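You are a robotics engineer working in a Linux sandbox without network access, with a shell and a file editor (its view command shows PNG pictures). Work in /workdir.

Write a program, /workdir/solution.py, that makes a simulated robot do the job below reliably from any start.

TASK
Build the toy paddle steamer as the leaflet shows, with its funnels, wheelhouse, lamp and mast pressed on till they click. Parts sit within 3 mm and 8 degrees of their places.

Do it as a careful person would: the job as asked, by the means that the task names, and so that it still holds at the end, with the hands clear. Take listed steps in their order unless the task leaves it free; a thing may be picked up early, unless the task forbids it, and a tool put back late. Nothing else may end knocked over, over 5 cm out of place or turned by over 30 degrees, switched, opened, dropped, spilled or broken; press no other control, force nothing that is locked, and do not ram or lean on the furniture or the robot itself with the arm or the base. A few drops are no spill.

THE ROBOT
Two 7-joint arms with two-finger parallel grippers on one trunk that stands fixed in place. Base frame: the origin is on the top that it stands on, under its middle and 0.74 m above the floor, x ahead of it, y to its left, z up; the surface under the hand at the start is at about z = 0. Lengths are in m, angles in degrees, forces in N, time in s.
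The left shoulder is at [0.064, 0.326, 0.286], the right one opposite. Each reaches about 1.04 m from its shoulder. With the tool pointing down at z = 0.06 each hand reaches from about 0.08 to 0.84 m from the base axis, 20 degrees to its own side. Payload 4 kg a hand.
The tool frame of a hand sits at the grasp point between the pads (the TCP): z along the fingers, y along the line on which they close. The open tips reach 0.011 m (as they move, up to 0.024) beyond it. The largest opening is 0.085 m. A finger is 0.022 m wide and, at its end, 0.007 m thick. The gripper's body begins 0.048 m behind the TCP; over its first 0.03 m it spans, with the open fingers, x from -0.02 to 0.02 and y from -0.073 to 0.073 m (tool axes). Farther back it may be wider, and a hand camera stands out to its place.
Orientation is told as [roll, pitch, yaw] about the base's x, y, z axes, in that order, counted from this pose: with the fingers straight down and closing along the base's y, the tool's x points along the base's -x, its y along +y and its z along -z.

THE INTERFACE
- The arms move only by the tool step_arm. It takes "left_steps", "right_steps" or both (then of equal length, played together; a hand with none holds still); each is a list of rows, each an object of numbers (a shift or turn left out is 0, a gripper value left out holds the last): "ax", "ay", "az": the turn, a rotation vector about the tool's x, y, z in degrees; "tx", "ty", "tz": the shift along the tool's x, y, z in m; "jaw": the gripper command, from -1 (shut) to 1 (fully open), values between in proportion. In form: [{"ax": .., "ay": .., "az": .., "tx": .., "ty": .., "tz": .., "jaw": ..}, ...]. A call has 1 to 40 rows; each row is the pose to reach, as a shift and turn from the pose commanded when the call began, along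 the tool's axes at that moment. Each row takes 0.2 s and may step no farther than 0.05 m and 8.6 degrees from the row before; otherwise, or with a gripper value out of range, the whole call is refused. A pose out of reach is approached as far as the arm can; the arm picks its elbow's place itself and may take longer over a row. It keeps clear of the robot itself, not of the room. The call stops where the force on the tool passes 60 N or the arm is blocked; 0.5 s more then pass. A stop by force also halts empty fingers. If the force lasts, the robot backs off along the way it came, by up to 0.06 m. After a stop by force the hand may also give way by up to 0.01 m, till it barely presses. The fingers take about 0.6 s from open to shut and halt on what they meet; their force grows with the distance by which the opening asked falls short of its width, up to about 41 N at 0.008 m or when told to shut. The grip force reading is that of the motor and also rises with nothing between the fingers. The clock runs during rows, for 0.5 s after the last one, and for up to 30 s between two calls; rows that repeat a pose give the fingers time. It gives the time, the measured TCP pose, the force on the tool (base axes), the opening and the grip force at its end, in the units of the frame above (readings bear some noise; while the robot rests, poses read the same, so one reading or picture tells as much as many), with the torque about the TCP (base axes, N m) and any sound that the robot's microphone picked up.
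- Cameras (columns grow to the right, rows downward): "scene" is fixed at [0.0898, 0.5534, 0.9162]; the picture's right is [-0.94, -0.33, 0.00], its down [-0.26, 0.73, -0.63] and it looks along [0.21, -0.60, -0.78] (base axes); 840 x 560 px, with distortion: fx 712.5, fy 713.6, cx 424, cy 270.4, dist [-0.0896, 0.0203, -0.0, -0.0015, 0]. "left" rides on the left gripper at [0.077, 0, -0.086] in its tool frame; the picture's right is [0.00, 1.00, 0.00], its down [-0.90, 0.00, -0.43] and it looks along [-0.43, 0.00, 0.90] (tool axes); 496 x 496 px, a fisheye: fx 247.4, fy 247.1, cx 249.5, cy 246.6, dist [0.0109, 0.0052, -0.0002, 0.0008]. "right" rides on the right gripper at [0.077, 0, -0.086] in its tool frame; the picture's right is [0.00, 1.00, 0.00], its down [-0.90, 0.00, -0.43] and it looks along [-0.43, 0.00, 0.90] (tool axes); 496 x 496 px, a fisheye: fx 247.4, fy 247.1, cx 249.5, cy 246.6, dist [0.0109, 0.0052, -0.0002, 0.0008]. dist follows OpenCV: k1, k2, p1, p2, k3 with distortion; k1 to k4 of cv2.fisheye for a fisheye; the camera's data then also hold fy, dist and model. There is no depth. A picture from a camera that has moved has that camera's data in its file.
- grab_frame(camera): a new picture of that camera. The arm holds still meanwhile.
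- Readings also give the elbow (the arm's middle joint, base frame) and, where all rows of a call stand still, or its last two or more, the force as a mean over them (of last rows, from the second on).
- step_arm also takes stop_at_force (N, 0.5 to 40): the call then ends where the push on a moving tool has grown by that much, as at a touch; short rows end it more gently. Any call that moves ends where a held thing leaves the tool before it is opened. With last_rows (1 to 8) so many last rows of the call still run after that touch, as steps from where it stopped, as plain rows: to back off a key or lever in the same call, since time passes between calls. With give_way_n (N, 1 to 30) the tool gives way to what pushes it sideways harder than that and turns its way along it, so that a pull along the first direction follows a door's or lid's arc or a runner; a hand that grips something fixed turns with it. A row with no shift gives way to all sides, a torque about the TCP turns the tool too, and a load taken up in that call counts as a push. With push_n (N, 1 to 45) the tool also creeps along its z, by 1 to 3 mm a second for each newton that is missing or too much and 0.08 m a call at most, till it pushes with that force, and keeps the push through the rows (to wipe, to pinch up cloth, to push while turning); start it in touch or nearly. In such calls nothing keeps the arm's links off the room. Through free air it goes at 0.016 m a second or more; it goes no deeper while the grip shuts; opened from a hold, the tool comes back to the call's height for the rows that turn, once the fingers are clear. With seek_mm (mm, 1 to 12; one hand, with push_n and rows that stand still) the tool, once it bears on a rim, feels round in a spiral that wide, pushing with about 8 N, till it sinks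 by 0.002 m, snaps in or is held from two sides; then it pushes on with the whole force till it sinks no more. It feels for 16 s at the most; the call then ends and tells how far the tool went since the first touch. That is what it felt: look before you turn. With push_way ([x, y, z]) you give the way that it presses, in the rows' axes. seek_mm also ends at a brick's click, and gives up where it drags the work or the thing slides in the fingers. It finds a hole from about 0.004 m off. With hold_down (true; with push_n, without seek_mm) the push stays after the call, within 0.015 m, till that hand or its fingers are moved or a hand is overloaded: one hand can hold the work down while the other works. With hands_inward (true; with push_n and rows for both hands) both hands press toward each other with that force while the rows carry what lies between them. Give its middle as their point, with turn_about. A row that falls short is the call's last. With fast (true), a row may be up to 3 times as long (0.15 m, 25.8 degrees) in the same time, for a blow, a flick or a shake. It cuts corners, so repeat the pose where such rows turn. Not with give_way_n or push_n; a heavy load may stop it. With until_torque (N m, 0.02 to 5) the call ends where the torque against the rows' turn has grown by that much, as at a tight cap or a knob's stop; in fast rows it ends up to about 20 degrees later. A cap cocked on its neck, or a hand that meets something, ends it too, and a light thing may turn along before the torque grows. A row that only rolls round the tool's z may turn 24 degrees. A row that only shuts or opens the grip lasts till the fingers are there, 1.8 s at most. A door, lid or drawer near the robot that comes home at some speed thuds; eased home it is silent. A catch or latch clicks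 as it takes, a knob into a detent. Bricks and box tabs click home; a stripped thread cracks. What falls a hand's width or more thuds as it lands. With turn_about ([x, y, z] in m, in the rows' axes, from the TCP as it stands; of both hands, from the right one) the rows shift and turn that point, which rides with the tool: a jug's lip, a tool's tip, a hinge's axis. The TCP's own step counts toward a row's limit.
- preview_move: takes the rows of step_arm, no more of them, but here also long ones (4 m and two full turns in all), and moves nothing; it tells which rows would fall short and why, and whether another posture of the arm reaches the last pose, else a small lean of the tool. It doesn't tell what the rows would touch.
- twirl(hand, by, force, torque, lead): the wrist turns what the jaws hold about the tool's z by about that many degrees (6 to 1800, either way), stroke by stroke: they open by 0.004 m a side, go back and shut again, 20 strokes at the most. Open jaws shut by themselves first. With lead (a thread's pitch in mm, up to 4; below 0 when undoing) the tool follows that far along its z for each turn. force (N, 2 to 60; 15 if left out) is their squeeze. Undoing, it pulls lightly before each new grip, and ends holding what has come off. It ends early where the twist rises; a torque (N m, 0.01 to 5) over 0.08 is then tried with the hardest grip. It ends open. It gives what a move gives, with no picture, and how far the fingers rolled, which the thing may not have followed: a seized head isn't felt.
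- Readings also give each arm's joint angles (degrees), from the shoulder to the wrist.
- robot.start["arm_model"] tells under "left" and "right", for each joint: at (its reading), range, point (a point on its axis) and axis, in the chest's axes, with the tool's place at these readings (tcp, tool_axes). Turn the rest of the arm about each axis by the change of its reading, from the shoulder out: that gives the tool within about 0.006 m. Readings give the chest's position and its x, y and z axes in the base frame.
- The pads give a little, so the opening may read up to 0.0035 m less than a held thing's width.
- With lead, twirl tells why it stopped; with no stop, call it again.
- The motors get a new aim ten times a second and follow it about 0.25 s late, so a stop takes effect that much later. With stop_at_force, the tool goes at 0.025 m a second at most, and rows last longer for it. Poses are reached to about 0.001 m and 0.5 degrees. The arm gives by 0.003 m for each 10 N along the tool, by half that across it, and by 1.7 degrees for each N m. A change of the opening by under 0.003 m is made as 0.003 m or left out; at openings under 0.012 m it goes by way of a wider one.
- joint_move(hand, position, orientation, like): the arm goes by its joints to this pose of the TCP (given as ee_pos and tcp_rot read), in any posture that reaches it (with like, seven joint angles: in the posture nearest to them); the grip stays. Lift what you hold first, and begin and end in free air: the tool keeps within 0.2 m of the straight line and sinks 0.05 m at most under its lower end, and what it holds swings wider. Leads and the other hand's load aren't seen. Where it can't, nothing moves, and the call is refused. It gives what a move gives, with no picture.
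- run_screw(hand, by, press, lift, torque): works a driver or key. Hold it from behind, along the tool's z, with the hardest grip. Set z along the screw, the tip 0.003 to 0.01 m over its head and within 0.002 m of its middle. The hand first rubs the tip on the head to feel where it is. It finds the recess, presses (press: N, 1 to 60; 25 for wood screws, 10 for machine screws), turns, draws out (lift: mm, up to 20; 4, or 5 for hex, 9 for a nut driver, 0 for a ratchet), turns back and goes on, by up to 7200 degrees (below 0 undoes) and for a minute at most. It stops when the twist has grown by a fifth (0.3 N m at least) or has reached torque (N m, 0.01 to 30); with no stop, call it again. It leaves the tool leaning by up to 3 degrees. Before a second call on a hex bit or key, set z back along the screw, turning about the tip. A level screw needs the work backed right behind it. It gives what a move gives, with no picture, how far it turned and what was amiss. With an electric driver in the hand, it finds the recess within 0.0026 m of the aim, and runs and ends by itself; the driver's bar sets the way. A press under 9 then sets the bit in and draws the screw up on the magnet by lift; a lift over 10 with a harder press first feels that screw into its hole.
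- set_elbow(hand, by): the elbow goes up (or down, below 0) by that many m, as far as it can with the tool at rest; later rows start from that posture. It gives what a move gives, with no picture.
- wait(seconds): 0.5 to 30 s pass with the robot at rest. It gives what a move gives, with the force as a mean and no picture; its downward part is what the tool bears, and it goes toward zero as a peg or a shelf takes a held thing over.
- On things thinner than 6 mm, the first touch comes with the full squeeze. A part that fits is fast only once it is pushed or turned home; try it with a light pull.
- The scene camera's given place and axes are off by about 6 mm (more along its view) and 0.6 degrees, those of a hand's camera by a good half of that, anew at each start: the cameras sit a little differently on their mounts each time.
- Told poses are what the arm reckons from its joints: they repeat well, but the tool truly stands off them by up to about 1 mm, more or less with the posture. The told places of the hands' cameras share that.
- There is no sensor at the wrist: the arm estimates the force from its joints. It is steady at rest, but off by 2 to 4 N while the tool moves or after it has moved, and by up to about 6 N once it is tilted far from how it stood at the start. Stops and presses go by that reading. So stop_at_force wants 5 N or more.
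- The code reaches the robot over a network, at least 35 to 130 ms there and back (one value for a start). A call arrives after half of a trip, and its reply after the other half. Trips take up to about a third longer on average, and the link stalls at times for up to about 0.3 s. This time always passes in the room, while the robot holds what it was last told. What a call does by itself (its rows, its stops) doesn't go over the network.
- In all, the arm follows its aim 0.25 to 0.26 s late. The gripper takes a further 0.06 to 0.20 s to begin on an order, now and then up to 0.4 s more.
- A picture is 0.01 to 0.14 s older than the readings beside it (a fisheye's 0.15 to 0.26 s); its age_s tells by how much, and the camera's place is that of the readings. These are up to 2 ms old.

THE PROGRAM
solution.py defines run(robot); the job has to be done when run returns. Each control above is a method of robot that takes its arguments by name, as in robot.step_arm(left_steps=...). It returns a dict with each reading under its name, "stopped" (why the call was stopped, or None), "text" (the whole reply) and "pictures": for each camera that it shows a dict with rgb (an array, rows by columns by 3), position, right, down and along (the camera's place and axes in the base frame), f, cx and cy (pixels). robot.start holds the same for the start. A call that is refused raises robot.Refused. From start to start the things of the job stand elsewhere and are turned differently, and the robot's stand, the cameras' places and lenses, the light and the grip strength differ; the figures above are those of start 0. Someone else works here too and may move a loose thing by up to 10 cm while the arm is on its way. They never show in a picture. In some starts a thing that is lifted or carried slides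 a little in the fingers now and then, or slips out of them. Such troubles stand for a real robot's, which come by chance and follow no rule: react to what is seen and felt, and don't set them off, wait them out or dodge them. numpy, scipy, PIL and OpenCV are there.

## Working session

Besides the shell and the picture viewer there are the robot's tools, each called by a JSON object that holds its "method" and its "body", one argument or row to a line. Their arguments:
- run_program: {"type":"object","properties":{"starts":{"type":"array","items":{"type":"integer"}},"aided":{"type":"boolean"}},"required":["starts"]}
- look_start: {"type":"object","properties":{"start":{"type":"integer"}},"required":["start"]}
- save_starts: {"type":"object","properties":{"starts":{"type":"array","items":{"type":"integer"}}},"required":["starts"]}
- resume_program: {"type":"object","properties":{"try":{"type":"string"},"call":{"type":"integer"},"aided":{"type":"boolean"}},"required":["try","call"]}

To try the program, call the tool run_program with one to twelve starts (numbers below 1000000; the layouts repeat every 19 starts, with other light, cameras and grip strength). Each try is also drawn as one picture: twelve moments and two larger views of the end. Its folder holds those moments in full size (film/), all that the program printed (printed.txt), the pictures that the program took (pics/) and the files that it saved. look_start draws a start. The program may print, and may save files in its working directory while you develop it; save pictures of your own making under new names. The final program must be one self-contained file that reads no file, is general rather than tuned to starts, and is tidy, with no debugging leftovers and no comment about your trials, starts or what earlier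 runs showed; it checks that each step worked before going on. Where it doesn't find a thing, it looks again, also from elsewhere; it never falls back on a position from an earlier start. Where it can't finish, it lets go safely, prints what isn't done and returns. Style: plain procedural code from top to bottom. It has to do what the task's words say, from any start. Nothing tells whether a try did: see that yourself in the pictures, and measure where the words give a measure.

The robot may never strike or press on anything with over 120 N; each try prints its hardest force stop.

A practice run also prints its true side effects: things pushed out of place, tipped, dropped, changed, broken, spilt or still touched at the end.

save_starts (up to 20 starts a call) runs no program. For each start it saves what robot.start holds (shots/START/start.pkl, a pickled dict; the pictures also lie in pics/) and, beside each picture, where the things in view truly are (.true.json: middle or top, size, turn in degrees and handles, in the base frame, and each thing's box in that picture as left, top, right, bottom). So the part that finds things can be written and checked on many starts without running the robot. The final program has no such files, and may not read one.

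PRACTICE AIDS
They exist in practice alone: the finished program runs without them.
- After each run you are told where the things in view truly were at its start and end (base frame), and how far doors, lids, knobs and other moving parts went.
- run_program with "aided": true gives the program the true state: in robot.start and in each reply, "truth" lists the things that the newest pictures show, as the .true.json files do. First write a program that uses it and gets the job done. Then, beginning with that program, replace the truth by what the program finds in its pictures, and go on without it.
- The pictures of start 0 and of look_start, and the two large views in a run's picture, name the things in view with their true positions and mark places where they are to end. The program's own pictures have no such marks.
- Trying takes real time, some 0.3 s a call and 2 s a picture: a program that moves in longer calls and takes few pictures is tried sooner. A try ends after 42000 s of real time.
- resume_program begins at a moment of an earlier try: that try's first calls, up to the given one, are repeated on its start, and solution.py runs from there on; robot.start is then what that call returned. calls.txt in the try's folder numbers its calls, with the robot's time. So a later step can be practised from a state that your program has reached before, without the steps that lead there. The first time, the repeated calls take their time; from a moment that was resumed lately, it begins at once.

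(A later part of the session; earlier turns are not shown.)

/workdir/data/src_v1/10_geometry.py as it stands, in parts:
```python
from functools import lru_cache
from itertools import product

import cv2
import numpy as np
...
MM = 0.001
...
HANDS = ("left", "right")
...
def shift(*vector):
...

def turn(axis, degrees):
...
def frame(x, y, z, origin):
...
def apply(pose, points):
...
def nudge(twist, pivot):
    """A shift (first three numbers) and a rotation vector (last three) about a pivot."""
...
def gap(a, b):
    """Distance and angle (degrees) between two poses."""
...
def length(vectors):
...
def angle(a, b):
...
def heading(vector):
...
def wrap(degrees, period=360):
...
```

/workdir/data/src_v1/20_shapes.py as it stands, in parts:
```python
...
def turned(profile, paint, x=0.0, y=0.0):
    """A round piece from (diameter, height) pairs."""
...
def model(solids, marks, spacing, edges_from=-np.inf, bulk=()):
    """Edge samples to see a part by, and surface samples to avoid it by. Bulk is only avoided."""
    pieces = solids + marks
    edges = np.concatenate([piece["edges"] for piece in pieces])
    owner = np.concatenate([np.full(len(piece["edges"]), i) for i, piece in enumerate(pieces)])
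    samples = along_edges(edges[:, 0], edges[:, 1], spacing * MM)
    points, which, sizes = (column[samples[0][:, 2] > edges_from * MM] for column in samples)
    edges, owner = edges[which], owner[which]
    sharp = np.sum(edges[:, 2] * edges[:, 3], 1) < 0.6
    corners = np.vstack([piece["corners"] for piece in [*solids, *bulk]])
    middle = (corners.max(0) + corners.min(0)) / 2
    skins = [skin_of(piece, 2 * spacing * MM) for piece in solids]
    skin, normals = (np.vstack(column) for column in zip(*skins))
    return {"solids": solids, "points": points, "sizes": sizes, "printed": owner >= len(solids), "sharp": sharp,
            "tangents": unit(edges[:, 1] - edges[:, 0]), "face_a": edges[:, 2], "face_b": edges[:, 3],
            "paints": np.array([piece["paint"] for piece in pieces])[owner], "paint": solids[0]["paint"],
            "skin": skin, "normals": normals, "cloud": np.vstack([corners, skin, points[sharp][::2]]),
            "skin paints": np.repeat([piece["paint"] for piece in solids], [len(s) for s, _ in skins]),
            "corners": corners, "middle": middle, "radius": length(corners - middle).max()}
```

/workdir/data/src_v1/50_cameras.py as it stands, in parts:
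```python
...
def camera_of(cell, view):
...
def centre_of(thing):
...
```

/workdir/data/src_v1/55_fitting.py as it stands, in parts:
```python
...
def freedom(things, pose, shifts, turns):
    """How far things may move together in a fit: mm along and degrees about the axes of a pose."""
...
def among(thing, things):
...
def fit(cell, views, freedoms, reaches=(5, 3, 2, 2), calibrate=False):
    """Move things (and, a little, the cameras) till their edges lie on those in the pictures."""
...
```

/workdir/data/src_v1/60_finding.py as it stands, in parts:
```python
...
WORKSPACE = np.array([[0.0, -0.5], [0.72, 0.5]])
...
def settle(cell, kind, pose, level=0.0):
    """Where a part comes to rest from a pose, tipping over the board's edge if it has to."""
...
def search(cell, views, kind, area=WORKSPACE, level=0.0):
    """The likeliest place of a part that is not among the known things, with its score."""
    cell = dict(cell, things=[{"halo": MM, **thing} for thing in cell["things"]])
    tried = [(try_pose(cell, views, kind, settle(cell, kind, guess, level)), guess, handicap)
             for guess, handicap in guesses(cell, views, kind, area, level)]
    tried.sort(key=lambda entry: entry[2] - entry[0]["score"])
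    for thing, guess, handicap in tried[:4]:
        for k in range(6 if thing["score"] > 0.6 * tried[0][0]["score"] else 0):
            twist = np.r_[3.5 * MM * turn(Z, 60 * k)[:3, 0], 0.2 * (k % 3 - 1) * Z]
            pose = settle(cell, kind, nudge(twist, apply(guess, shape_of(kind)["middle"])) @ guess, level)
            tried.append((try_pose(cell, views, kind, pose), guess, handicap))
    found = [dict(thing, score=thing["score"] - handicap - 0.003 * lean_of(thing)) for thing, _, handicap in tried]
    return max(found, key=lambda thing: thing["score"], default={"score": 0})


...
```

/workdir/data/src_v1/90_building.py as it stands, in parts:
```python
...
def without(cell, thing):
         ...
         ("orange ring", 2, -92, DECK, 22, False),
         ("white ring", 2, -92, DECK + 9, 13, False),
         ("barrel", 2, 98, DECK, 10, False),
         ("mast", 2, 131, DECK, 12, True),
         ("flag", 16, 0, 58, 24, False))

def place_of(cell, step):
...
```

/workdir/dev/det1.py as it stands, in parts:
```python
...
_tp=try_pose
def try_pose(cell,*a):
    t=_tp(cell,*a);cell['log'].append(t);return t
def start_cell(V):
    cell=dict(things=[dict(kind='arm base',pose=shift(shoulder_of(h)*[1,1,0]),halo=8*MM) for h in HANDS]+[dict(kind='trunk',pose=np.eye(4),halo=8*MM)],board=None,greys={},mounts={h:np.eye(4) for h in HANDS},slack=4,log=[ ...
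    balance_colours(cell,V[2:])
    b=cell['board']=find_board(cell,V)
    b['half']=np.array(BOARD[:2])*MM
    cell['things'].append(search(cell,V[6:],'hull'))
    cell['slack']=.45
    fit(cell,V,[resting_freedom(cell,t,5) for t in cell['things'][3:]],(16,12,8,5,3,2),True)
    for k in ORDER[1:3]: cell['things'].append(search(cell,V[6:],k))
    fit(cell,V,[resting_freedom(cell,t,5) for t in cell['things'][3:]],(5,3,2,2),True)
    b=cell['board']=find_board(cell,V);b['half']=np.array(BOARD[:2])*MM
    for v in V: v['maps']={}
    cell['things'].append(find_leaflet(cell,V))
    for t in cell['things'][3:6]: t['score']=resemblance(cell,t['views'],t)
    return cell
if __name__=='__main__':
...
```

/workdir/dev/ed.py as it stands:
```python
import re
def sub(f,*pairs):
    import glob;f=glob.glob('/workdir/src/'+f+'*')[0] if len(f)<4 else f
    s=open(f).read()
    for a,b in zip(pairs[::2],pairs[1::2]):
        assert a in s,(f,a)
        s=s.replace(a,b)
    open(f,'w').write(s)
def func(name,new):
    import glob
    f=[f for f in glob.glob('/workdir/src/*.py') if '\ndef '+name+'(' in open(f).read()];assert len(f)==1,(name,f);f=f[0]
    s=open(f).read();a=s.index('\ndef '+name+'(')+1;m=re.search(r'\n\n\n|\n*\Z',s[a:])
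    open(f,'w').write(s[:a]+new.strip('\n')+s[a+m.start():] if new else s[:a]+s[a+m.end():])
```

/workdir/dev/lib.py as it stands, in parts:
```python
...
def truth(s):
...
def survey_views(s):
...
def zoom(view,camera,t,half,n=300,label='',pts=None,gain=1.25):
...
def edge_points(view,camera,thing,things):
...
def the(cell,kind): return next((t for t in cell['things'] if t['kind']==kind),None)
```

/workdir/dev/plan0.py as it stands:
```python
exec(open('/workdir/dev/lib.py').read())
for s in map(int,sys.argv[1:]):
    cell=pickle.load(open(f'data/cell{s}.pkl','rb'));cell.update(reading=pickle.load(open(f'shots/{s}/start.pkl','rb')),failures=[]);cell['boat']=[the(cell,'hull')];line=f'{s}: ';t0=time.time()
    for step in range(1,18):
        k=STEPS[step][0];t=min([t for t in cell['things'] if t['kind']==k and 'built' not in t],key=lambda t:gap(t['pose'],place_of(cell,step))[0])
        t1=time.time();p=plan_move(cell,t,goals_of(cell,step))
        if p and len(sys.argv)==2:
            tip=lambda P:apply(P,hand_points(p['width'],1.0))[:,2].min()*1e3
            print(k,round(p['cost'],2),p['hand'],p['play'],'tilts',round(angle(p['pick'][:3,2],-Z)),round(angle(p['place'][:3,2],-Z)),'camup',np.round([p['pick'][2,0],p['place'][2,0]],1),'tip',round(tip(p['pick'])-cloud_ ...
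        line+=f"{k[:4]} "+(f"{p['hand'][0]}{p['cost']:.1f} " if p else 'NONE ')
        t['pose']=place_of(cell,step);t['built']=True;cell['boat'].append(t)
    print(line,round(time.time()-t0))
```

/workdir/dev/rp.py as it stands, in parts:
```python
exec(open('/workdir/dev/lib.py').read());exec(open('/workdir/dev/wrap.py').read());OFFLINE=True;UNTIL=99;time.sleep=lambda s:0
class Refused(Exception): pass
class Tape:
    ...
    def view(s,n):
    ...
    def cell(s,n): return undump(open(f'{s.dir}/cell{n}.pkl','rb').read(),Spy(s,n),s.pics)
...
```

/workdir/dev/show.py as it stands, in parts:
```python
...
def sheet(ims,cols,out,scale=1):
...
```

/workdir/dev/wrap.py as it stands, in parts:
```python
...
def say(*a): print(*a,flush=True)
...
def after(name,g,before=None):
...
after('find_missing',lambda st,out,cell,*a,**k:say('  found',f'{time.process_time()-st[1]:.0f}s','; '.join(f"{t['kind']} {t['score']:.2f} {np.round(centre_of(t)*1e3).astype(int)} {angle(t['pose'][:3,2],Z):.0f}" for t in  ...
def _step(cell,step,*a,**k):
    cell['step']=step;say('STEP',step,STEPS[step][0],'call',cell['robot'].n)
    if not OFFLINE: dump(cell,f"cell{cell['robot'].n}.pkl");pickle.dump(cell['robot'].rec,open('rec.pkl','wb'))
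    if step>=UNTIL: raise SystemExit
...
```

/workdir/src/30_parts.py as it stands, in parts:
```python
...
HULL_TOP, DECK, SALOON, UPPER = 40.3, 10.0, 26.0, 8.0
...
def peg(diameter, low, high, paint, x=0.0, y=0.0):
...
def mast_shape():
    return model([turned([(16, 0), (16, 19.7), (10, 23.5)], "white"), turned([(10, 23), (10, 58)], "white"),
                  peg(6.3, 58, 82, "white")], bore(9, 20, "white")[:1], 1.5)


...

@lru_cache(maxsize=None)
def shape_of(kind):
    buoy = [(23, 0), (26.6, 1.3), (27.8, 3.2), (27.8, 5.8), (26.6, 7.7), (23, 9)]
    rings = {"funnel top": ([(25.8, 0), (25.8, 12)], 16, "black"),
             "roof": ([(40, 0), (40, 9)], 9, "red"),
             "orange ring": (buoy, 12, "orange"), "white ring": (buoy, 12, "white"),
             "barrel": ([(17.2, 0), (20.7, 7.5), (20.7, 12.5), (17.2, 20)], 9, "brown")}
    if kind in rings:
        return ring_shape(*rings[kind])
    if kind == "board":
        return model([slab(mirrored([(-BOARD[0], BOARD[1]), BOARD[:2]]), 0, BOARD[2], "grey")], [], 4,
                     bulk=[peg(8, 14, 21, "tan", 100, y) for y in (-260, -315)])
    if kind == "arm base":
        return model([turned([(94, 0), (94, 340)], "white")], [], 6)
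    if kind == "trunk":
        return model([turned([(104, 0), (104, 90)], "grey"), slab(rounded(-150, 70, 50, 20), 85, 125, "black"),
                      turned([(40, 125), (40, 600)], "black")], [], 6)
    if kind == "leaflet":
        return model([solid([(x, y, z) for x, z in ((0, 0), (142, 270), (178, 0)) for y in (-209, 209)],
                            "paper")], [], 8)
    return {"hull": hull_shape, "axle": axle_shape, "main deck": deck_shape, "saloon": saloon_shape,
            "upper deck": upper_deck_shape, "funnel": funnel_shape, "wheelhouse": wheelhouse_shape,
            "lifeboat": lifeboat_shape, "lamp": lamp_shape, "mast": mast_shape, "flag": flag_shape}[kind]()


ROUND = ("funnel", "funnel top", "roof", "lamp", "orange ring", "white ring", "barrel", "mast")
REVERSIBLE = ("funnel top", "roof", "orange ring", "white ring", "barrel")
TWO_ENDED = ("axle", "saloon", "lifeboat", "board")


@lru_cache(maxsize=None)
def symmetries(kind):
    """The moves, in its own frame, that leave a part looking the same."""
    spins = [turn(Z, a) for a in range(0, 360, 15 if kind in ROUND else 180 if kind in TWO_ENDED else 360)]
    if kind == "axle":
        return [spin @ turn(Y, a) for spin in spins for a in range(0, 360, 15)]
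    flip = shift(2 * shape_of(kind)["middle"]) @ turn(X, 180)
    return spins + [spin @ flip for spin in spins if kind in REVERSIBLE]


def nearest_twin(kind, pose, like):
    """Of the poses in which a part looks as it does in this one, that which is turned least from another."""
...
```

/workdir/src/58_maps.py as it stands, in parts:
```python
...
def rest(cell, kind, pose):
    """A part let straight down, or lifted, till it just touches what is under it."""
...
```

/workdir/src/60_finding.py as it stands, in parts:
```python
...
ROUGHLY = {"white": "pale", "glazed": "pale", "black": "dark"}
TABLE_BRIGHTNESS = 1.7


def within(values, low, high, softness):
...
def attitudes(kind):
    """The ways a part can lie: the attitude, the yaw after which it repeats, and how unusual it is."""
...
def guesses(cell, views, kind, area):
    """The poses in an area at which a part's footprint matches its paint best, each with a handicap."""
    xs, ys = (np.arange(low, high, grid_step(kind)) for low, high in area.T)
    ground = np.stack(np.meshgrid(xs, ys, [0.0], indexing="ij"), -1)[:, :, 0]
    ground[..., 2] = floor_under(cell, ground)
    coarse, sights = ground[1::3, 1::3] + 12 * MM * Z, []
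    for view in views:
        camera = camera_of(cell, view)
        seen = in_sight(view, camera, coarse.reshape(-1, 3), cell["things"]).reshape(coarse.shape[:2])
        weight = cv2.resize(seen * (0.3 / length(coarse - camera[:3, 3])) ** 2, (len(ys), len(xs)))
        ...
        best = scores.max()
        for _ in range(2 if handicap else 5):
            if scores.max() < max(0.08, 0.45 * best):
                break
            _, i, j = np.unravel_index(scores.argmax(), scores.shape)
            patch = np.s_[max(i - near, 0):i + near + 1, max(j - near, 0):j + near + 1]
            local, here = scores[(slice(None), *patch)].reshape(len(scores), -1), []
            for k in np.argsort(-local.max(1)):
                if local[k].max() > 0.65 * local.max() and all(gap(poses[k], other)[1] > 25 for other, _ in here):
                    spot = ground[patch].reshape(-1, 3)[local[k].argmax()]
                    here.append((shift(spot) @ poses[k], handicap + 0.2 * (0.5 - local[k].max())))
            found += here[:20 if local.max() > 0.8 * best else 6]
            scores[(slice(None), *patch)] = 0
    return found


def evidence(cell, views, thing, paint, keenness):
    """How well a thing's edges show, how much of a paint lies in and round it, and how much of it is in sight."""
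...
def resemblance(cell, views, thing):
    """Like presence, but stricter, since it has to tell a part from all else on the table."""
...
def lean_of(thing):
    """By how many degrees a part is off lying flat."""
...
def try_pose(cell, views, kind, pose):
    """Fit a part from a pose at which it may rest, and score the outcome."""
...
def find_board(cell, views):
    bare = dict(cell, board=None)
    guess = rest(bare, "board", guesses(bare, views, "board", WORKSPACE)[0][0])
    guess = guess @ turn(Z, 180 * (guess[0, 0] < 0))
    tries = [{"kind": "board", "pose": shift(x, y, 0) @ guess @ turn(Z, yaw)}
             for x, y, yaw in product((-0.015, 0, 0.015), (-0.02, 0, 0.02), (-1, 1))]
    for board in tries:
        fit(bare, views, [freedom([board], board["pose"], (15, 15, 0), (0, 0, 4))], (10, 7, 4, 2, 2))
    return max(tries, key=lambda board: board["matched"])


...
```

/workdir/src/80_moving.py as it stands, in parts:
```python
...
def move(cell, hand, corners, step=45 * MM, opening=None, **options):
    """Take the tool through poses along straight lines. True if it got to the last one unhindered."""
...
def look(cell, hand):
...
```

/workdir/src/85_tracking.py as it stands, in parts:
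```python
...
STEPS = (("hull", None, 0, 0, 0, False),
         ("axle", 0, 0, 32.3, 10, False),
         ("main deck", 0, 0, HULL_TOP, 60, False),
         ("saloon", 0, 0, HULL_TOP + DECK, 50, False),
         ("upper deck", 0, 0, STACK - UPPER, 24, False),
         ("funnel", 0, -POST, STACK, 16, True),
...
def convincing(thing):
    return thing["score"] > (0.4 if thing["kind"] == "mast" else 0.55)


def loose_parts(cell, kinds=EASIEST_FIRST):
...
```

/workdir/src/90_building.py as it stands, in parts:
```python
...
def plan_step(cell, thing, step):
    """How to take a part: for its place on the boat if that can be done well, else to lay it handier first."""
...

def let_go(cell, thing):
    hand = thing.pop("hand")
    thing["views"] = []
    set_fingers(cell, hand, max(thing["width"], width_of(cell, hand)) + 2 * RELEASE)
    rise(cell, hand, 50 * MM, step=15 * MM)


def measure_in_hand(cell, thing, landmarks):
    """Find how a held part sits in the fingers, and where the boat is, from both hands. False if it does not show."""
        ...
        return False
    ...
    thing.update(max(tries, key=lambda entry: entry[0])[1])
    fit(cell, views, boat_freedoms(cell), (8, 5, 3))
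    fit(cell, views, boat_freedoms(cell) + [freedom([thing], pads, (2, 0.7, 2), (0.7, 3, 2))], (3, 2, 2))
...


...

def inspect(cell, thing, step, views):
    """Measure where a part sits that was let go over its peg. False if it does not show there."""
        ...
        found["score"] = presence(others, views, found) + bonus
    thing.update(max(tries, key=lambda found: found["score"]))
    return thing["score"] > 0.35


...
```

{"method": "resume_program", "body": {
  "try": "013_start0",
  "call": 347
}}

```text
start 0: the program ran to its end; ended at 801 s after 44 calls; force stops 0; side effects: none; picture: runs/015_start0/film.png
truly, at the start (base frame, m): paddle wheel axle middle [0.271, 0.216, 0.037], turned 93.0 degrees; main deck middle [0.455, -0.025, 0.025], turned -90.0 degrees; boat saloon middle [0.25, -0.02, 0.022], turned -90.0 degrees; upper deck middle [0.231, -0.327, 0.018], turned 115.0 degrees; funnel top middle [0.465, 0.363, 0.006], turned 30.0 degrees; funnel top middle [0.383, -0.247, 0.015], turned -78.0 degrees; wheelhouse roof middle [0.219, 0.289, 0.014], turned -124.0 degrees; lifeboat middle [0.269, -0.144, 0.016], turned 53.0 degrees; lifebuoy ring middle [0.284, 0.103, 0.014], turned 102.0 degrees; lifebuoy ring middle [0.328, -0.199, 0.014], turned -55.0 degrees; cargo barrel middle [0.384, -0.379, 0.019], turned 125.0 degrees; boat flag middle [0.313, -0.328, 0.019], turned -86.0 degrees; boat funnel middle [0.41, 0.18, 0.021], turned -31.0 degrees; boat funnel middle [0.415, -0.199, 0.021], turned 114.0 degrees; boat wheelhouse middle [0.434, 0.238, 0.024], turned -168.0 degrees; boat lamp middle [0.491, 0.138, 0.017], turned 159.0 degrees
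truly, at the end (base frame, m): paddle wheel axle middle [0.355, -0.006, 0.041], turned 90.0 degrees; main deck middle [0.355, -0.025, 0.065], turned -89.0 degrees; boat saloon middle [0.356, -0.005, 0.072], turned -89.0 degrees; upper deck middle [0.355, -0.006, 0.094], turned -89.0 degrees; funnel top middle [0.355, 0.016, 0.137], turned -107.0 degrees; funnel top middle [0.355, -0.027, 0.137], turned -51.0 degrees; wheelhouse roof middle [0.356, -0.063, 0.125], turned 159.0 degrees; lifeboat middle [0.354, 0.049, 0.101], turned 91.0 degrees; lifebuoy ring middle [0.353, 0.086, 0.064], turned 1.0 degrees; lifebuoy ring middle [0.354, 0.085, 0.073], turned -168.0 degrees; cargo barrel middle [0.356, -0.104, 0.069], turned 49.0 degrees; boat flag middle [0.357, -0.124, 0.129], turned -89.0 degrees; boat funnel middle [0.355, 0.017, 0.117], turned -15.0 degrees; boat funnel middle [0.355, -0.027, 0.117], turned -121.0 degrees; boat wheelhouse middle [0.356, -0.062, 0.116], turned -89.0 degrees; boat lamp middle [0.356, -0.062, 0.139], turned -87.0 degrees
7 r take 2 [ 453.9 -281.9  126.1] F [-0. -2.  1.] w21.6 el2
    352 736s/20 r take 11 [ 453.8 -281.9   75.1] F [-1. -0.  2.] w21.6 el2
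    353 737s/21 r set_fingers 1 [ 454.7 -281.6   75.4] F [-1. -0.  2.] w9.9 el2
    354 738s/23 r rise 3 [ 454.5 -281.4  100.8] F [1. 1. 0.] w9.9 el2
    355 741s/27 r travel 10 [ 354.2 -135.8  148.2] F [-0. -1. -1.] w9.9 el22
  held True 0.49 hull [ 0.6 -0.4  0. ] [-0.  -0.   0.1] slid [-0.6 -0.4  0.3] [-1.5  2.1  1.4] off [ 1.1  0.1 22.3] [-1.2 -2.3 -0. ]
    360 747s/40 r lower_onto_peg 8 [ 356.  -136.8  134. ] F [2. 0. 1.] w9.9 el25
    361 748s/45 r lower_onto_peg 4 [ 356.7 -136.3  126.3] F [1. 1. 3.] w9.9 el25
  short 0.4
    362 750s/57 r press 6 [ 357.5 -136.9  124.4] F [-4. -3. 31.] w9.9 el24 {'heard': 'snap'}
    363 752s/66 r set_fingers 1 [ 357.  -136.9  125.3] F [1. 2. 0.] w15.5 el24
    364 753s/68 r rise 4 [ 357.  -137.   161.7] F [1. 1. 1.] w15.5 el23
  seen mast True True 0.73 hull [ 0.4 -1.1  0. ] [-0.  -0.   0.5] off [-0.2  0.3 -0.3] [-0.1 -0.9 -0. ]
STEP 17 flag call 368
  plan flag (1.51, 'right', 0.006, 22, 23) 0.5s
    369 763s/81 r travel 27 [ 317.  -347.9   74.4] F [ 0. -1.  2.] w25.6 el25
  close 371 True 1.05 [ 313.8 -328.2   19. ] moved [ 0.1  0.1 -0. ] [0.  0.  1.1]
  plan flag (1.03, 'right', 0.006, 23, 23) 0.1s
    372 766s/86 r take 2 [ 316.4 -346.9   64.2] F [-1. -1.  1.] w25.6 el24
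    373 768s/88 r take 5 [ 317.  -348.    39.8] F [-1. -0. -1.] w25.6 el21
    374 769s/93 r set_fingers 1 [ 316.7 -347.2   40.7] F [-1. -0. -1.] w13.2 el21
    375 770s/96 r rise 3 [ 316.2 -347.    66.1] F [-0. -2. -0.] w13.2 el25
    376 773s/102 r travel 12 [ 358.8 -143.2  181.5] F [ 1. -1.  0.] w13.2 el4
    379 779s/113 l look_across 16 [282.2  23.2 197.2] F [ 0.  2. -4.] w85.3 el126
  held True 0.98 hull [0.3 0.2 0. ] [ 0. -0.  0.] slid [-0.2  1.3  0.5] [-0.1  1.6  0.7] off [-0.3 -1.3 32.1] [ 0.5 -1.7 -0.6]
    382 784s/128 r lower_onto_peg 7 [ 360.4 -144.4  169.8] F [ 0. -0.  1.] w13.2 el4
    383 786s/138 r lower_onto_peg 7 [ 360.5 -144.6  150.8] F [ 0. -2.  7.] w13.2 el3
  short 1.5
    384 788s/145 r set_fingers 1 [ 360.5 -144.6  150.8] F [ 1. -1.  1.] w18.1 el4
    385 790s/146 r rise 4 [ 360.3 -145.1  199.7] F [ 1. -1. -0.] w18.1 el4
  seen flag True True 1.01 hull [ 0.  -0.1  0. ] [ 0.  0. -0.] off [-0.3 -0.1  1.4] [0.4 0.5 0.7]
    390 798s/157 l park 19 [380.2 472.6 239.8] F [-0. -0. -1.] w85.3 el165
    391 801s/161 r park 13 [ 379.  -473.4  239.5] F [ 0.  0. -0.] w18.1 el23
The steamer is built.
```

View /workdir/runs/015_start0/film.png

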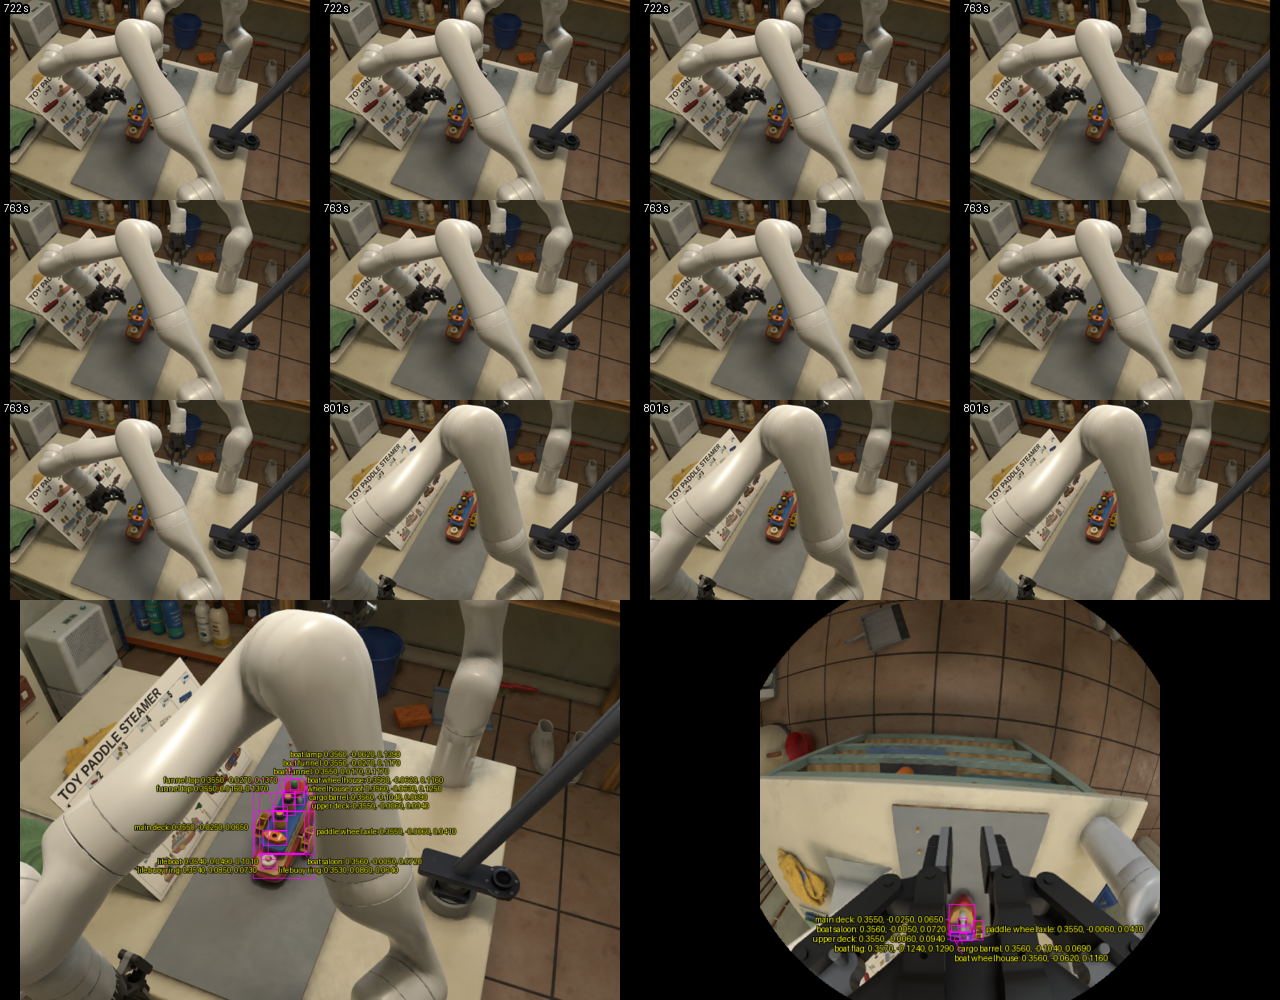

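```bash
cd /workdir && cat > /tmp/t.py <<'E'
exec(open('/workdir/dev/rp.py').read())
T=Tape('015_start0',368);c=T.cell(368);w=c['boat'][16];ims=[]
for n in sorted(T.pics)[1:]:
    v=T.view(n);ims.append(zoom(v,camera_of(c,v),centre_of(w)+.015*Z,.07,380,n))
sheet(ims,5,'pics/a.png')
E
OMP_NUM_THREADS=1 python /tmp/t.py
```

```text
(no output)
```

View /workdir/pics/a.png

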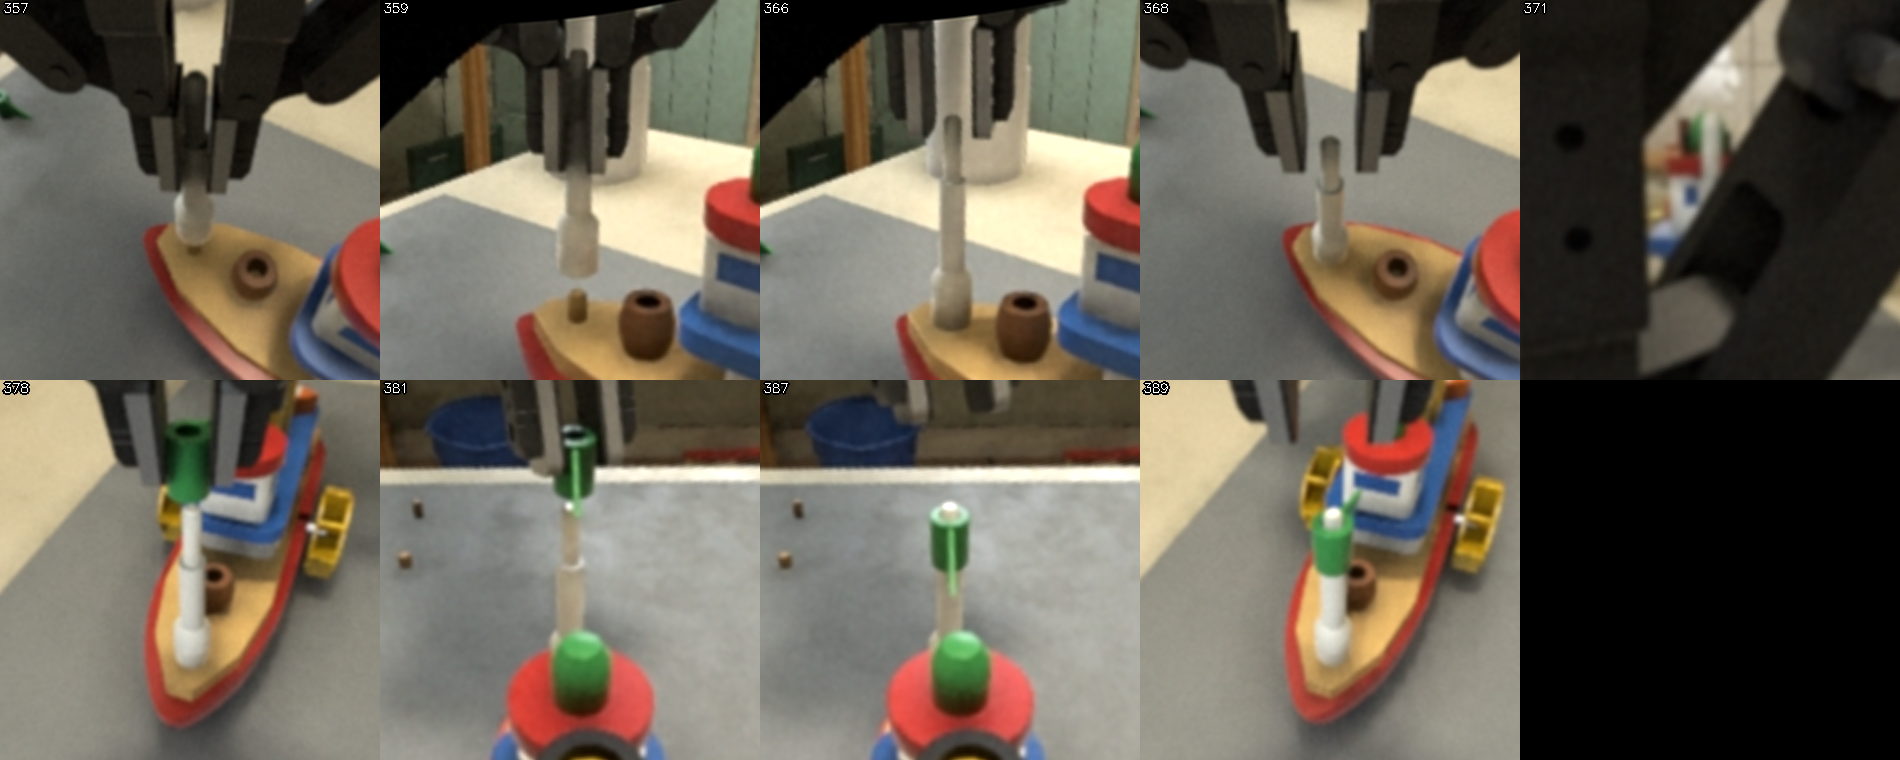

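```bash
cd /workdir && python - <<'E'
exec(open('dev/ed.py').read())
func('boat_freedoms','''
def rides_on(step, carrier):
    return step == carrier or (step > 0 and rides_on(STEPS[step][1], carrier))


def boat_freedoms(cell):
    """The whole boat may have slid on the board, and each part, with all that it carries, has a little play."""
    boat, freedoms = cell["boat"], []
    for step, thing in sorted(boat.items()):
        riders = [boat[other] for other in boat if rides_on(other, step)]
        if step:
            thing["pose"] = frame(*thing["pose"][:3, :3].T, place_of(cell, step)[:3, 3])
        slide, spin = (0.3, 0.7) if step else (3, 1.5)
        freedoms.append(freedom(riders, thing["pose"], (slide, slide, 0), (0, 0, spin)))
    return freedoms
''')
sub('90','def inspect(cell','''def true_up(cell, hand, step):
    """The decks can swivel a little on their posts. Steer them back onto the hull's middle line by a part at the bow."""
    for _ in range(3):
        fit(cell, [look(cell, either) for either in HANDS], boat_freedoms(cell))
        hull = cell["boat"][0]["pose"]
        aside = (inverse(hull) @ place_of(cell, step))[1, 3]
        if not 0.8 * MM < abs(aside) < 5 * MM:
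            break
        move(cell, hand, [shift(-aside * hull[:3, 1]) @ cell["aims"][hand]], MM)


def inspect(cell''','''            let_go(cell, thing)
            if not inspect''','''            if thing["kind"] in ("mast", "flag"):
                true_up(cell, hand, step)
            let_go(cell, thing)
            if not inspect''')
sub('85','("flag", 16, 0, 58, 24, False)','("flag", 16, 0, 59.5, 23, False)','("white ring", 2, -92, DECK + 9, 13, False)','("white ring", 2, -92, DECK + 8.7, 13, False)')
sub('30','''turned([(10, 23), (10, 58)], "white"),
                  peg(6.3, 58, 82, "white")]''','''turned([(10, 23), (10, 59.5)], "white"),
                  peg(6.3, 59.5, 82, "white")]''')
sub('dev/wrap.py',"def _step(","after('true_up',lambda st,out,cell,h,step:say('  aside',(inverse(cell['boat'][0]['pose'])@place_of(cell,step))[:2,3]*1e3,'yaws',[round(float(heading(cell['boat'][i]['pose'][:3,0])),1) for i in (0,2,4)]))\ndef _step(")
s=open('dev/plan0.py').read()
open('dev/plan0.py','w').write('''exec(open('/workdir/dev/lib.py').read())
KINDS=sys.argv[1].split(',')
for s in map(int,sys.argv[2:]):
    cell=pickle.load(open(f'data/cell{s}.pkl','rb'));cell.update(reading=pickle.load(open(f'shots/{s}/start.pkl','rb')),failures=[]);cell['boat']={0:the(cell,'hull')};line=f'{s}: ';t0=time.time()
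    for step in range(1,18):
        k=STEPS[step][0];t=min(loose_parts(cell,[k]),key=lambda t:gap(t['pose'],place_of(cell,step))[0])
        for _ in range(3 if k in KINDS or KINDS==['all'] else 0):
            p=plan_step(cell,t,step)
            line+=f"{k[:4]} "+(f"{p['hand'][0]}{p['cost']:.1f}({angle(p['pick'][:3,2],-Z):.0f},{angle(p['place'][:3,2],-Z):.0f}) " if p else 'NONE ')
            if not p or p['direct']: break
            t['pose']=p['place']@inverse(p['pick'])@t['pose'];line+=f"->{(centre_of(t)*1e3).round()}{t['pose'][:3,2]} "
        t['pose']=place_of(cell,step);cell['boat'][step]=t
    print(line,round(time.time()-t0))
''')
E
export OMP_NUM_THREADS=1
(python dev/det1.py 5 2 > /tmp/d1.txt 2>&1; python -u dev/plan0.py "wheelhouse,lamp,upper deck" 1 3 4 5 > /tmp/p1.txt 2>&1) &
(python dev/det1.py 6 16 > /tmp/d2.txt 2>&1; python -u dev/plan0.py "wheelhouse,lamp,upper deck" 6 8 10  > /tmp/p2.txt 2>&1) &
wait; cat /tmp/d1.txt /tmp/d2.txt /tmp/p1.txt /tmp/p2.txt
```

```text
START 5 [305.4  -20.25] [150. 360.] -0.1 leaf [185.47  13.39] 0.25 14.9
  hull 93/24 main 74/99 salo 93/53 uppe 116/56 axle 96/35 funn 102/19 funn 101/33 life 134/44 oran 104/0 whee 85/23 whit 102/11 roof 103/0 lamp 92/62 flag 92/60 barr 121/26 funn 92/5 funn 68/14 mast 70/28  64
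START 2 [304.61 -19.78] [150. 360.] 0.0 leaf [184.02  -1.52] 0.27 15.5
  BAD funnel top [1.5 6.1 0. ] 0.74
  hull 91/52 main 79/97 salo 93/43 uppe 118/44 axle 97/42 funn 101/23 funn 94/23 life 130/45 oran 104/0 whee 114/12 whit 102/9 roof 105/0 lamp 85/69 flag 99/72 barr 103/19 funn 86/4 funn 74/17 mast 74/19  62
START 6 [305.1  -19.27] [150. 360.] 0.1 leaf [184.27  -8.71] 0.24 16.5
  BAD wheelhouse [ 14.2 -99.8   0. ] 0.79
  hull 90/24 main 59/95 salo 89/52 uppe 119/61 axle 98/49 funn 113/21 funn 93/21 life 116/48 oran 106/0 whee 79/19 whit 99/10 roof 113/0 lamp 100/67 flag 80/59 barr 93/21 funn 104/8 funn 68/20 mast 61/11  68
START 16 [304.91 -19.33] [150. 360.] 0.0 leaf [183.92 -29.09] 0.2 14.8
  BAD funnel top [ 1.3 13.1  0. ] 0.84
  hull 107/35 main 104/99 salo 103/54 uppe 124/60 axle 101/36 funn 108/38 funn 107/27 life 124/43 oran 107/0 whee 109/54 whit 100/12 roof 113/0 lamp 102/72 flag 100/67 barr 113/19 funn 89/5 funn 84/36 mast 75/23  59
1: uppe l3.8(0,0) whee l3.9(53,38) lamp l1.5(8,8) ->[365. 251.  17.][-0.22 -0.98  0.  ] lamp l5.0(22,68)  22
3: uppe l3.2(0,0) whee l1.9(8,8) ->[316. 260.  24.][-0.62 -0.78  0.  ] whee l4.1(53,38) lamp l4.6(15,75)  6
4: uppe l3.0(0,0) whee r3.7(30,60) lamp l1.8(15,15) ->[365. 249.  17.][-0.22 -0.98  0.  ] lamp l5.0(22,68)  14
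5: uppe l3.0(0,0) whee l2.0(38,45) ->[286. 230.  24.][-0.37 -0.93  0.  ] whee l4.0(53,38) lamp l1.7(13,15) ->[356. 250.  17.][-0.67 -0.74  0.  ] lamp r4.2(15,75)  16
6: uppe l5.5(15,15) whee l2.0(40,23) lamp r4.2(15,75)  5
8: uppe l3.1(0,0) whee l3.5(53,38) lamp l2.3(17,8) ->[355. 250.  17.][-0.67 -0.74  0.  ] lamp r4.2(15,75)  18
10: uppe l3.1(0,0) whee l1.4(15,15) ->[336. 230.  24.][-0.66 -0.75  0.  ] whee l4.2(53,38) lamp r4.5(15,75)  9
```

```bash
cd /workdir && grep -n '"paints"\]' src/*; cat > /tmp/t.py <<'E'
exec(open('/workdir/dev/lib.py').read())
s=6;c=pickle.load(open(f'data/cell{s}.pkl','rb'));V=survey_views(s);V=V[:8]+V[9:11];t=the(c,'wheelhouse');q=[q for q in truth(s) if q['kind']=='wheelhouse'][0];print(q)
r=without(c,t)
P=shift(q['centre'])@turn(Z,q['yaw'])@turn(Y,q['tilt'])@turn(Z,180)@shift(-shape_of('wheelhouse')['middle'])
ims=[]
L=[try_pose(r,V,'wheelhouse',shift(q['centre'])@turn(Z,y)@turn(Y,q['tilt'])@turn(Z,180)@shift(-shape_of('wheelhouse')['middle'])) for y in range(0,360,10)]
f=max(L,key=lambda f:f['score'])
for f in (f,try_pose(r,V,'wheelhouse',t['pose'])):
    print(f['score'],centre_of(f)*1e3,f['pose'][:3,2],evidence(r,f['views'],f,'glazed',1))
    ims+=[zoom(v,camera_of(c,v),centre_of(t),.04,400,'',[edge_points(v,camera_of(c,v),f,[f])],1.1) for v in f['views']]
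for g,h in guesses(r,V,'wheelhouse',WORKSPACE):
    if abs(g[2,2])<.5 and g[2,0]>.5:
        g2=settle(r,'wheelhouse',g);print(round(h,2),apply(g2,shape_of('wheelhouse')['middle'])*1e3,g2[:3,2],round(try_pose(r,V,'wheelhouse',g2)['score'],2))
sheet(ims,3,'pics/a.png')
E
OMP_NUM_THREADS=1 python /tmp/t.py
```

```text
{'name': 'boat wheelhouse', 'centre': [0.287, 0.364, 0.015], 'size': [0.03, 0.034, 0.044], 'yaw': 102.0, 'tilt': 117, 'foot_top_z': [-0.008, 0.039], 'box': [445, 145, 468, 172], 'kind': 'wheelhouse'}
1.3244534173938298 [286.92 364.4   15.8 ] [-0.19  0.87 -0.46] (np.float64(1.3235902383794396), np.float64(0.7297515365510484), np.float64(0.002504652988742628), np.float64(0.9430379746835443))
0.8117489360278975 [287.91 358.9   28.99] [-0.08  0.29  0.95] (np.float64(0.6448977784021828), np.float64(0.7258013846934468), np.float64(0.005160402400707497), np.float64(0.9551282051282052))
-0.03 [292.39 352.51  15.56] [ 0.57 -0.81 -0.13] 0.46
-0.02 [284.69 347.72  20.25] [-0.61 -0.79  0.01] 0.48
-0.02 [289.68 358.98  14.94] [ 0.15  0.84 -0.52] 0.56
-0.02 [282.46 350.15  20.84] [-0.89 -0.44  0.1 ] 0.62
-0.02 [295.02 354.82  19.47] [ 0.96  0.25 -0.08] 0.54
-0.02 [292.53 352.56  19.29] [ 0.9  -0.43  0.01] 0.48
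-0.02 [287.67 356.42  16.18] [-0.27  0.81 -0.53] 0.55
-0.02 [290. 350.  15.] [ 0.14 -0.99  0.  ] 0.47
-0.01 [284.99 357.3   18.87] [-0.86  0.49 -0.15] 0.51
-0.01 [291.52 359.25  14.73] [ 0.49  0.67 -0.55] 0.52
-0.01 [282.5  354.94  19.19] [-1.    0.05 -0.01] 0.62
-0.02 [ 170.  -257.5   24. ] [-0.66 -0.75  0.  ] -0.04
-0.01 [ 170.  -247.5   24. ] [-0.86  0.52  0.  ] -0.04
-0.01 [ 180. -255.   24.] [ 0.84 -0.54  0.  ] -0.01
-0.01 [ 180.  -252.5   24. ] [ 1.   -0.09  0.  ] -0.1
-0.01 [ 180. -245.   24.] [0.63 0.78 0.  ] 0.06
-0.01 [ 172.5 -252.5   24. ] [-0.99 -0.12  0.  ] 0.12
-0.01 [ 180.  -257.5   24. ] [ 0.48 -0.87  0.  ] 0.05
-0.01 [ 170.  -247.5   24. ] [-0.52  0.86  0.  ] 0.02
-0.01 [ 175.  -252.5   24. ] [0.07 1.   0.  ] -0.04
-0.0 [ 172.5 -257.5   24. ] [-0.22 -0.97  0.  ] -0.11
-0.0 [ 180.  -247.5   24. ] [0.92 0.39 0.  ] -0.11
-0.01 [ 465.  -192.5   15. ] [-1.  0.  0.] -0.0
-0.0 [ 477.37 -199.52   15.69] [ 0.47 -0.81 -0.35] -0.04
-0.0 [ 477.38 -188.17   15.37] [ 0.41  0.81 -0.41] -0.01
0.0 [ 482.5 -192.5   15. ] [0.99 0.16 0.  ] -0.07
0.0 [ 472.5  -195.     15.18] [-0.34 -0.94 -0.  ] -0.04
0.0 [ 472.5 -187.5   15. ] [-0.41  0.91  0.  ] -0.02
0.01 [ 479.9  -194.88   19.41] [ 0.88 -0.42  0.21] -0.06
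0.01 [ 470. -190.   15.] [-0.86  0.52  0.  ] -0.02
0.01 [ 477.33 -187.36   18.07] [ 0.78  0.62 -0.11] -0.06
0.01 [ 470. -200.   15.] [-0.88 -0.47  0.  ] 0.01
-0.0 [ 177.5 -280.    24. ] [ 1.   -0.09  0.  ] -0.11
-0.0 [ 170.  -277.5   24. ] [-0.66 -0.75  0.  ] -0.01
-0.0 [ 170. -280.   24.] [-0.71  0.71  0.  ] -0.07
0.0 [ 180.  -277.5   24. ] [ 0.84 -0.54  0.  ] -0.02
0.0 [ 175.  -282.5   24. ] [ 0.14 -0.99  0.  ] -0.05
0.0 [ 177.5 -277.5   24. ] [0.92 0.39 0.  ] -0.12
0.0 [ 175.  -277.5   24. ] [-0.97 -0.24  0.  ] 0.06
0.01 [ 177.5 -277.5   24. ] [0.31 0.95 0.  ] -0.03
0.01 [ 172.5 -277.5   24. ] [-0.96  0.29  0.  ] -0.01
0.01 [ 172.5 -277.5   24. ] [-0.17  0.98  0.  ] -0.1
-0.0 [ 172.5 -237.5   24. ] [-0.17  0.98  0.  ] 0.1
0.0 [ 177.5 -237.5   24. ] [0.31 0.95 0.  ] 0.11
0.01 [ 170.  -237.5   24. ] [-0.62  0.79  0.  ] 0.13
0.01 [ 190. -250.   24.] [1.   0.03 0.  ] 0.2
0.01 [ 180.  -237.5   24. ] [0.72 0.69 0.  ] 0.14
0.01 [ 160.  -237.5   24. ] [-1.    0.05  0.  ] 0.07
0.01 [ 190. -255.   24.] [ 0.9  -0.44  0.  ] 0.12
0.03 [ 155. -235.   24.] [-0.88 -0.47  0.  ] -0.01
0.03 [ 170.  -237.5   24. ] [ 0.59 -0.81  0.  ] -0.04
```

View /workdir/pics/a.png

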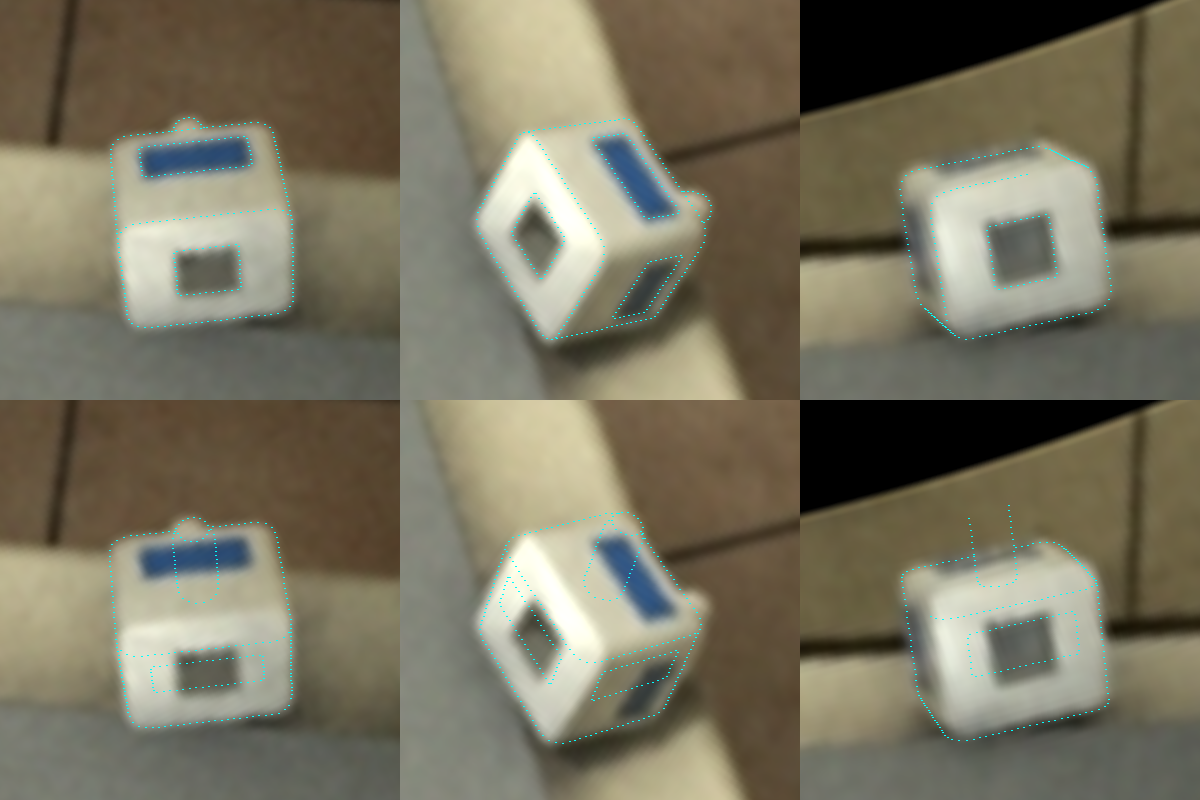

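```bash
cd /workdir && python - <<'E'
exec(open('dev/ed.py').read())
func('search','''
@lru_cache(maxsize=None)
def upsides(kind):
    """The directions, in a part's frame, that can point up when it lies still, and how unusual each is."""
    ways = [(*(attitude @ same)[2, :3], odd) for attitude, _, odd in attitudes(kind) for same in symmetries(kind)]
    return np.array(ways)[:, :3], np.array(ways)[:, 3]


def oddness(cell, thing):
    """How much it speaks against a pose that the part lies in an unusual way, leans, floats or has sunk in."""
    ups, odd = upsides(thing["kind"])
    askew = np.degrees(np.arccos((ups @ thing["pose"][2, :3]).clip(-1, 1)))
    afloat = gap(rest(cell, thing["kind"], thing["pose"]), thing["pose"])[0]
    return np.min(odd + 0.003 * (askew - 35).clip(0)) + 0.003 * lean_of(thing) + 20 * max(0, afloat - 3 * MM)


def variant(cell, thing, dice):
    """Another pose to try: the first guess jogged, or the fitted pose tipped a little or turned onto another side."""
    kind, shape, luck = thing["kind"], shape_of(thing["kind"]), dice.random()
    twist = dice.normal(size=6) * [4 * MM, 4 * MM, 0, 0.14, 0.14, 0.16]
    if luck < 0.5:
        guess = nudge(twist * [1, 1, 0, 0, 0, 1], apply(thing["guess"], shape["middle"])) @ thing["guess"]
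        return settle(cell, kind, guess), guess
    if luck < 0.75:
        return rest(cell, kind, nudge(twist, centre_of(thing)) @ thing["pose"]), thing["guess"]
    quarters = Rotation.create_group("O").as_rotvec()[dice.integers(24)]
    return rest(cell, kind, thing["pose"] @ nudge(np.r_[0 * Z, quarters], shape["solids"][0]["middle"])), thing["guess"]


def search(cell, views, kind, area=WORKSPACE):
    """The likeliest place of a part that is not among the known things, with its score."""
    cell = dict(cell, things=[{"halo": MM, **thing} for thing in cell["things"]])
    rivals, dice = [], np.random.default_rng(0)

    def attempt(pose, guess):
        thing = dict(try_pose(cell, views, kind, pose), guess=guess)
        thing["score"] -= oddness(cell, thing)
        alike = [other for other in rivals if length(centre_of(other) - centre_of(thing)) < 10 * MM
                 and gap(nearest_twin(kind, other["pose"], thing["pose"]), thing["pose"])[1] < 20]
        rivals[:] = sorted([other for other in rivals if not among(other, alike)] + [max(alike + [thing], key=SCORE)],
                           key=SCORE, reverse=True)

    for guess in guesses(cell, views, kind, area):
        attempt(settle(cell, kind, guess), guess)
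    for count in range(200):
        if not rivals or rivals[0]["score"] < 0.2 or (count > 30 and rivals[0]["score"] > 0.95):
            break
        close = [thing for thing in rivals[:16] if thing["score"] > 0.55 * rivals[0]["score"]]
        attempt(*variant(cell, close[int(dice.random() ** 2 * len(close))], dice))
    return rivals[0] if rivals else {"kind": kind, "score": 0}
''')
sub('60','WORKSPACE)[0][0])','WORKSPACE)[0])','TABLE_BRIGHTNESS = 1.7\n','TABLE_BRIGHTNESS = 1.7\nSCORE = itemgetter("score")\n',
'''for other, _ in here):''','''for other in here):''','''here.append((shift(spot) @ poses[k], handicap + 0.2 * (0.5 - local[k].max())))''','''here.append(shift(spot) @ poses[k])''',
'matches its paint best, each with a handicap.','matches its paint best.')
sub('10','from itertools import product\n','from itertools import product\nfrom operator import itemgetter\n')
sub('85','key=lambda thing: thing["score"]','key=SCORE','(0.4 if thing["kind"] == "mast" else 0.55)','(0.4 if thing["kind"] == "mast" else 0.5)')
sub('90','key=lambda found: found["score"]','key=SCORE')
sub('20','''            "paints": np.array([piece["paint"] for piece in pieces])[owner], "paint": solids[0]["paint"],
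''','''            "paint": solids[0]["paint"],
''')
sub('dev/det1.py',"    for t in cell['things'][3:6]: t['score']=resemblance(cell,t['views'],t)\n","",
"""def try_pose(cell,*a):
    t=_tp(cell,*a);cell['log'].append(t);return t""","""_od=oddness
def oddness(cell,t):
    cell['log'].append(t);return _od(cell,t)""")
E
export OMP_NUM_THREADS=1
(python dev/det1.py 5 2 0 9 18 11 > /tmp/d1.txt 2>&1) &
(python dev/det1.py 6 16 7 8 4 12 > /tmp/d2.txt 2>&1) &
wait; cat /tmp/d1.txt /tmp/d2.txt | cut -c1-230
```

```text
Still running in the background as job /tmp/bash_jobs.1000/d7e8822c2c0c (pid 4321).
```

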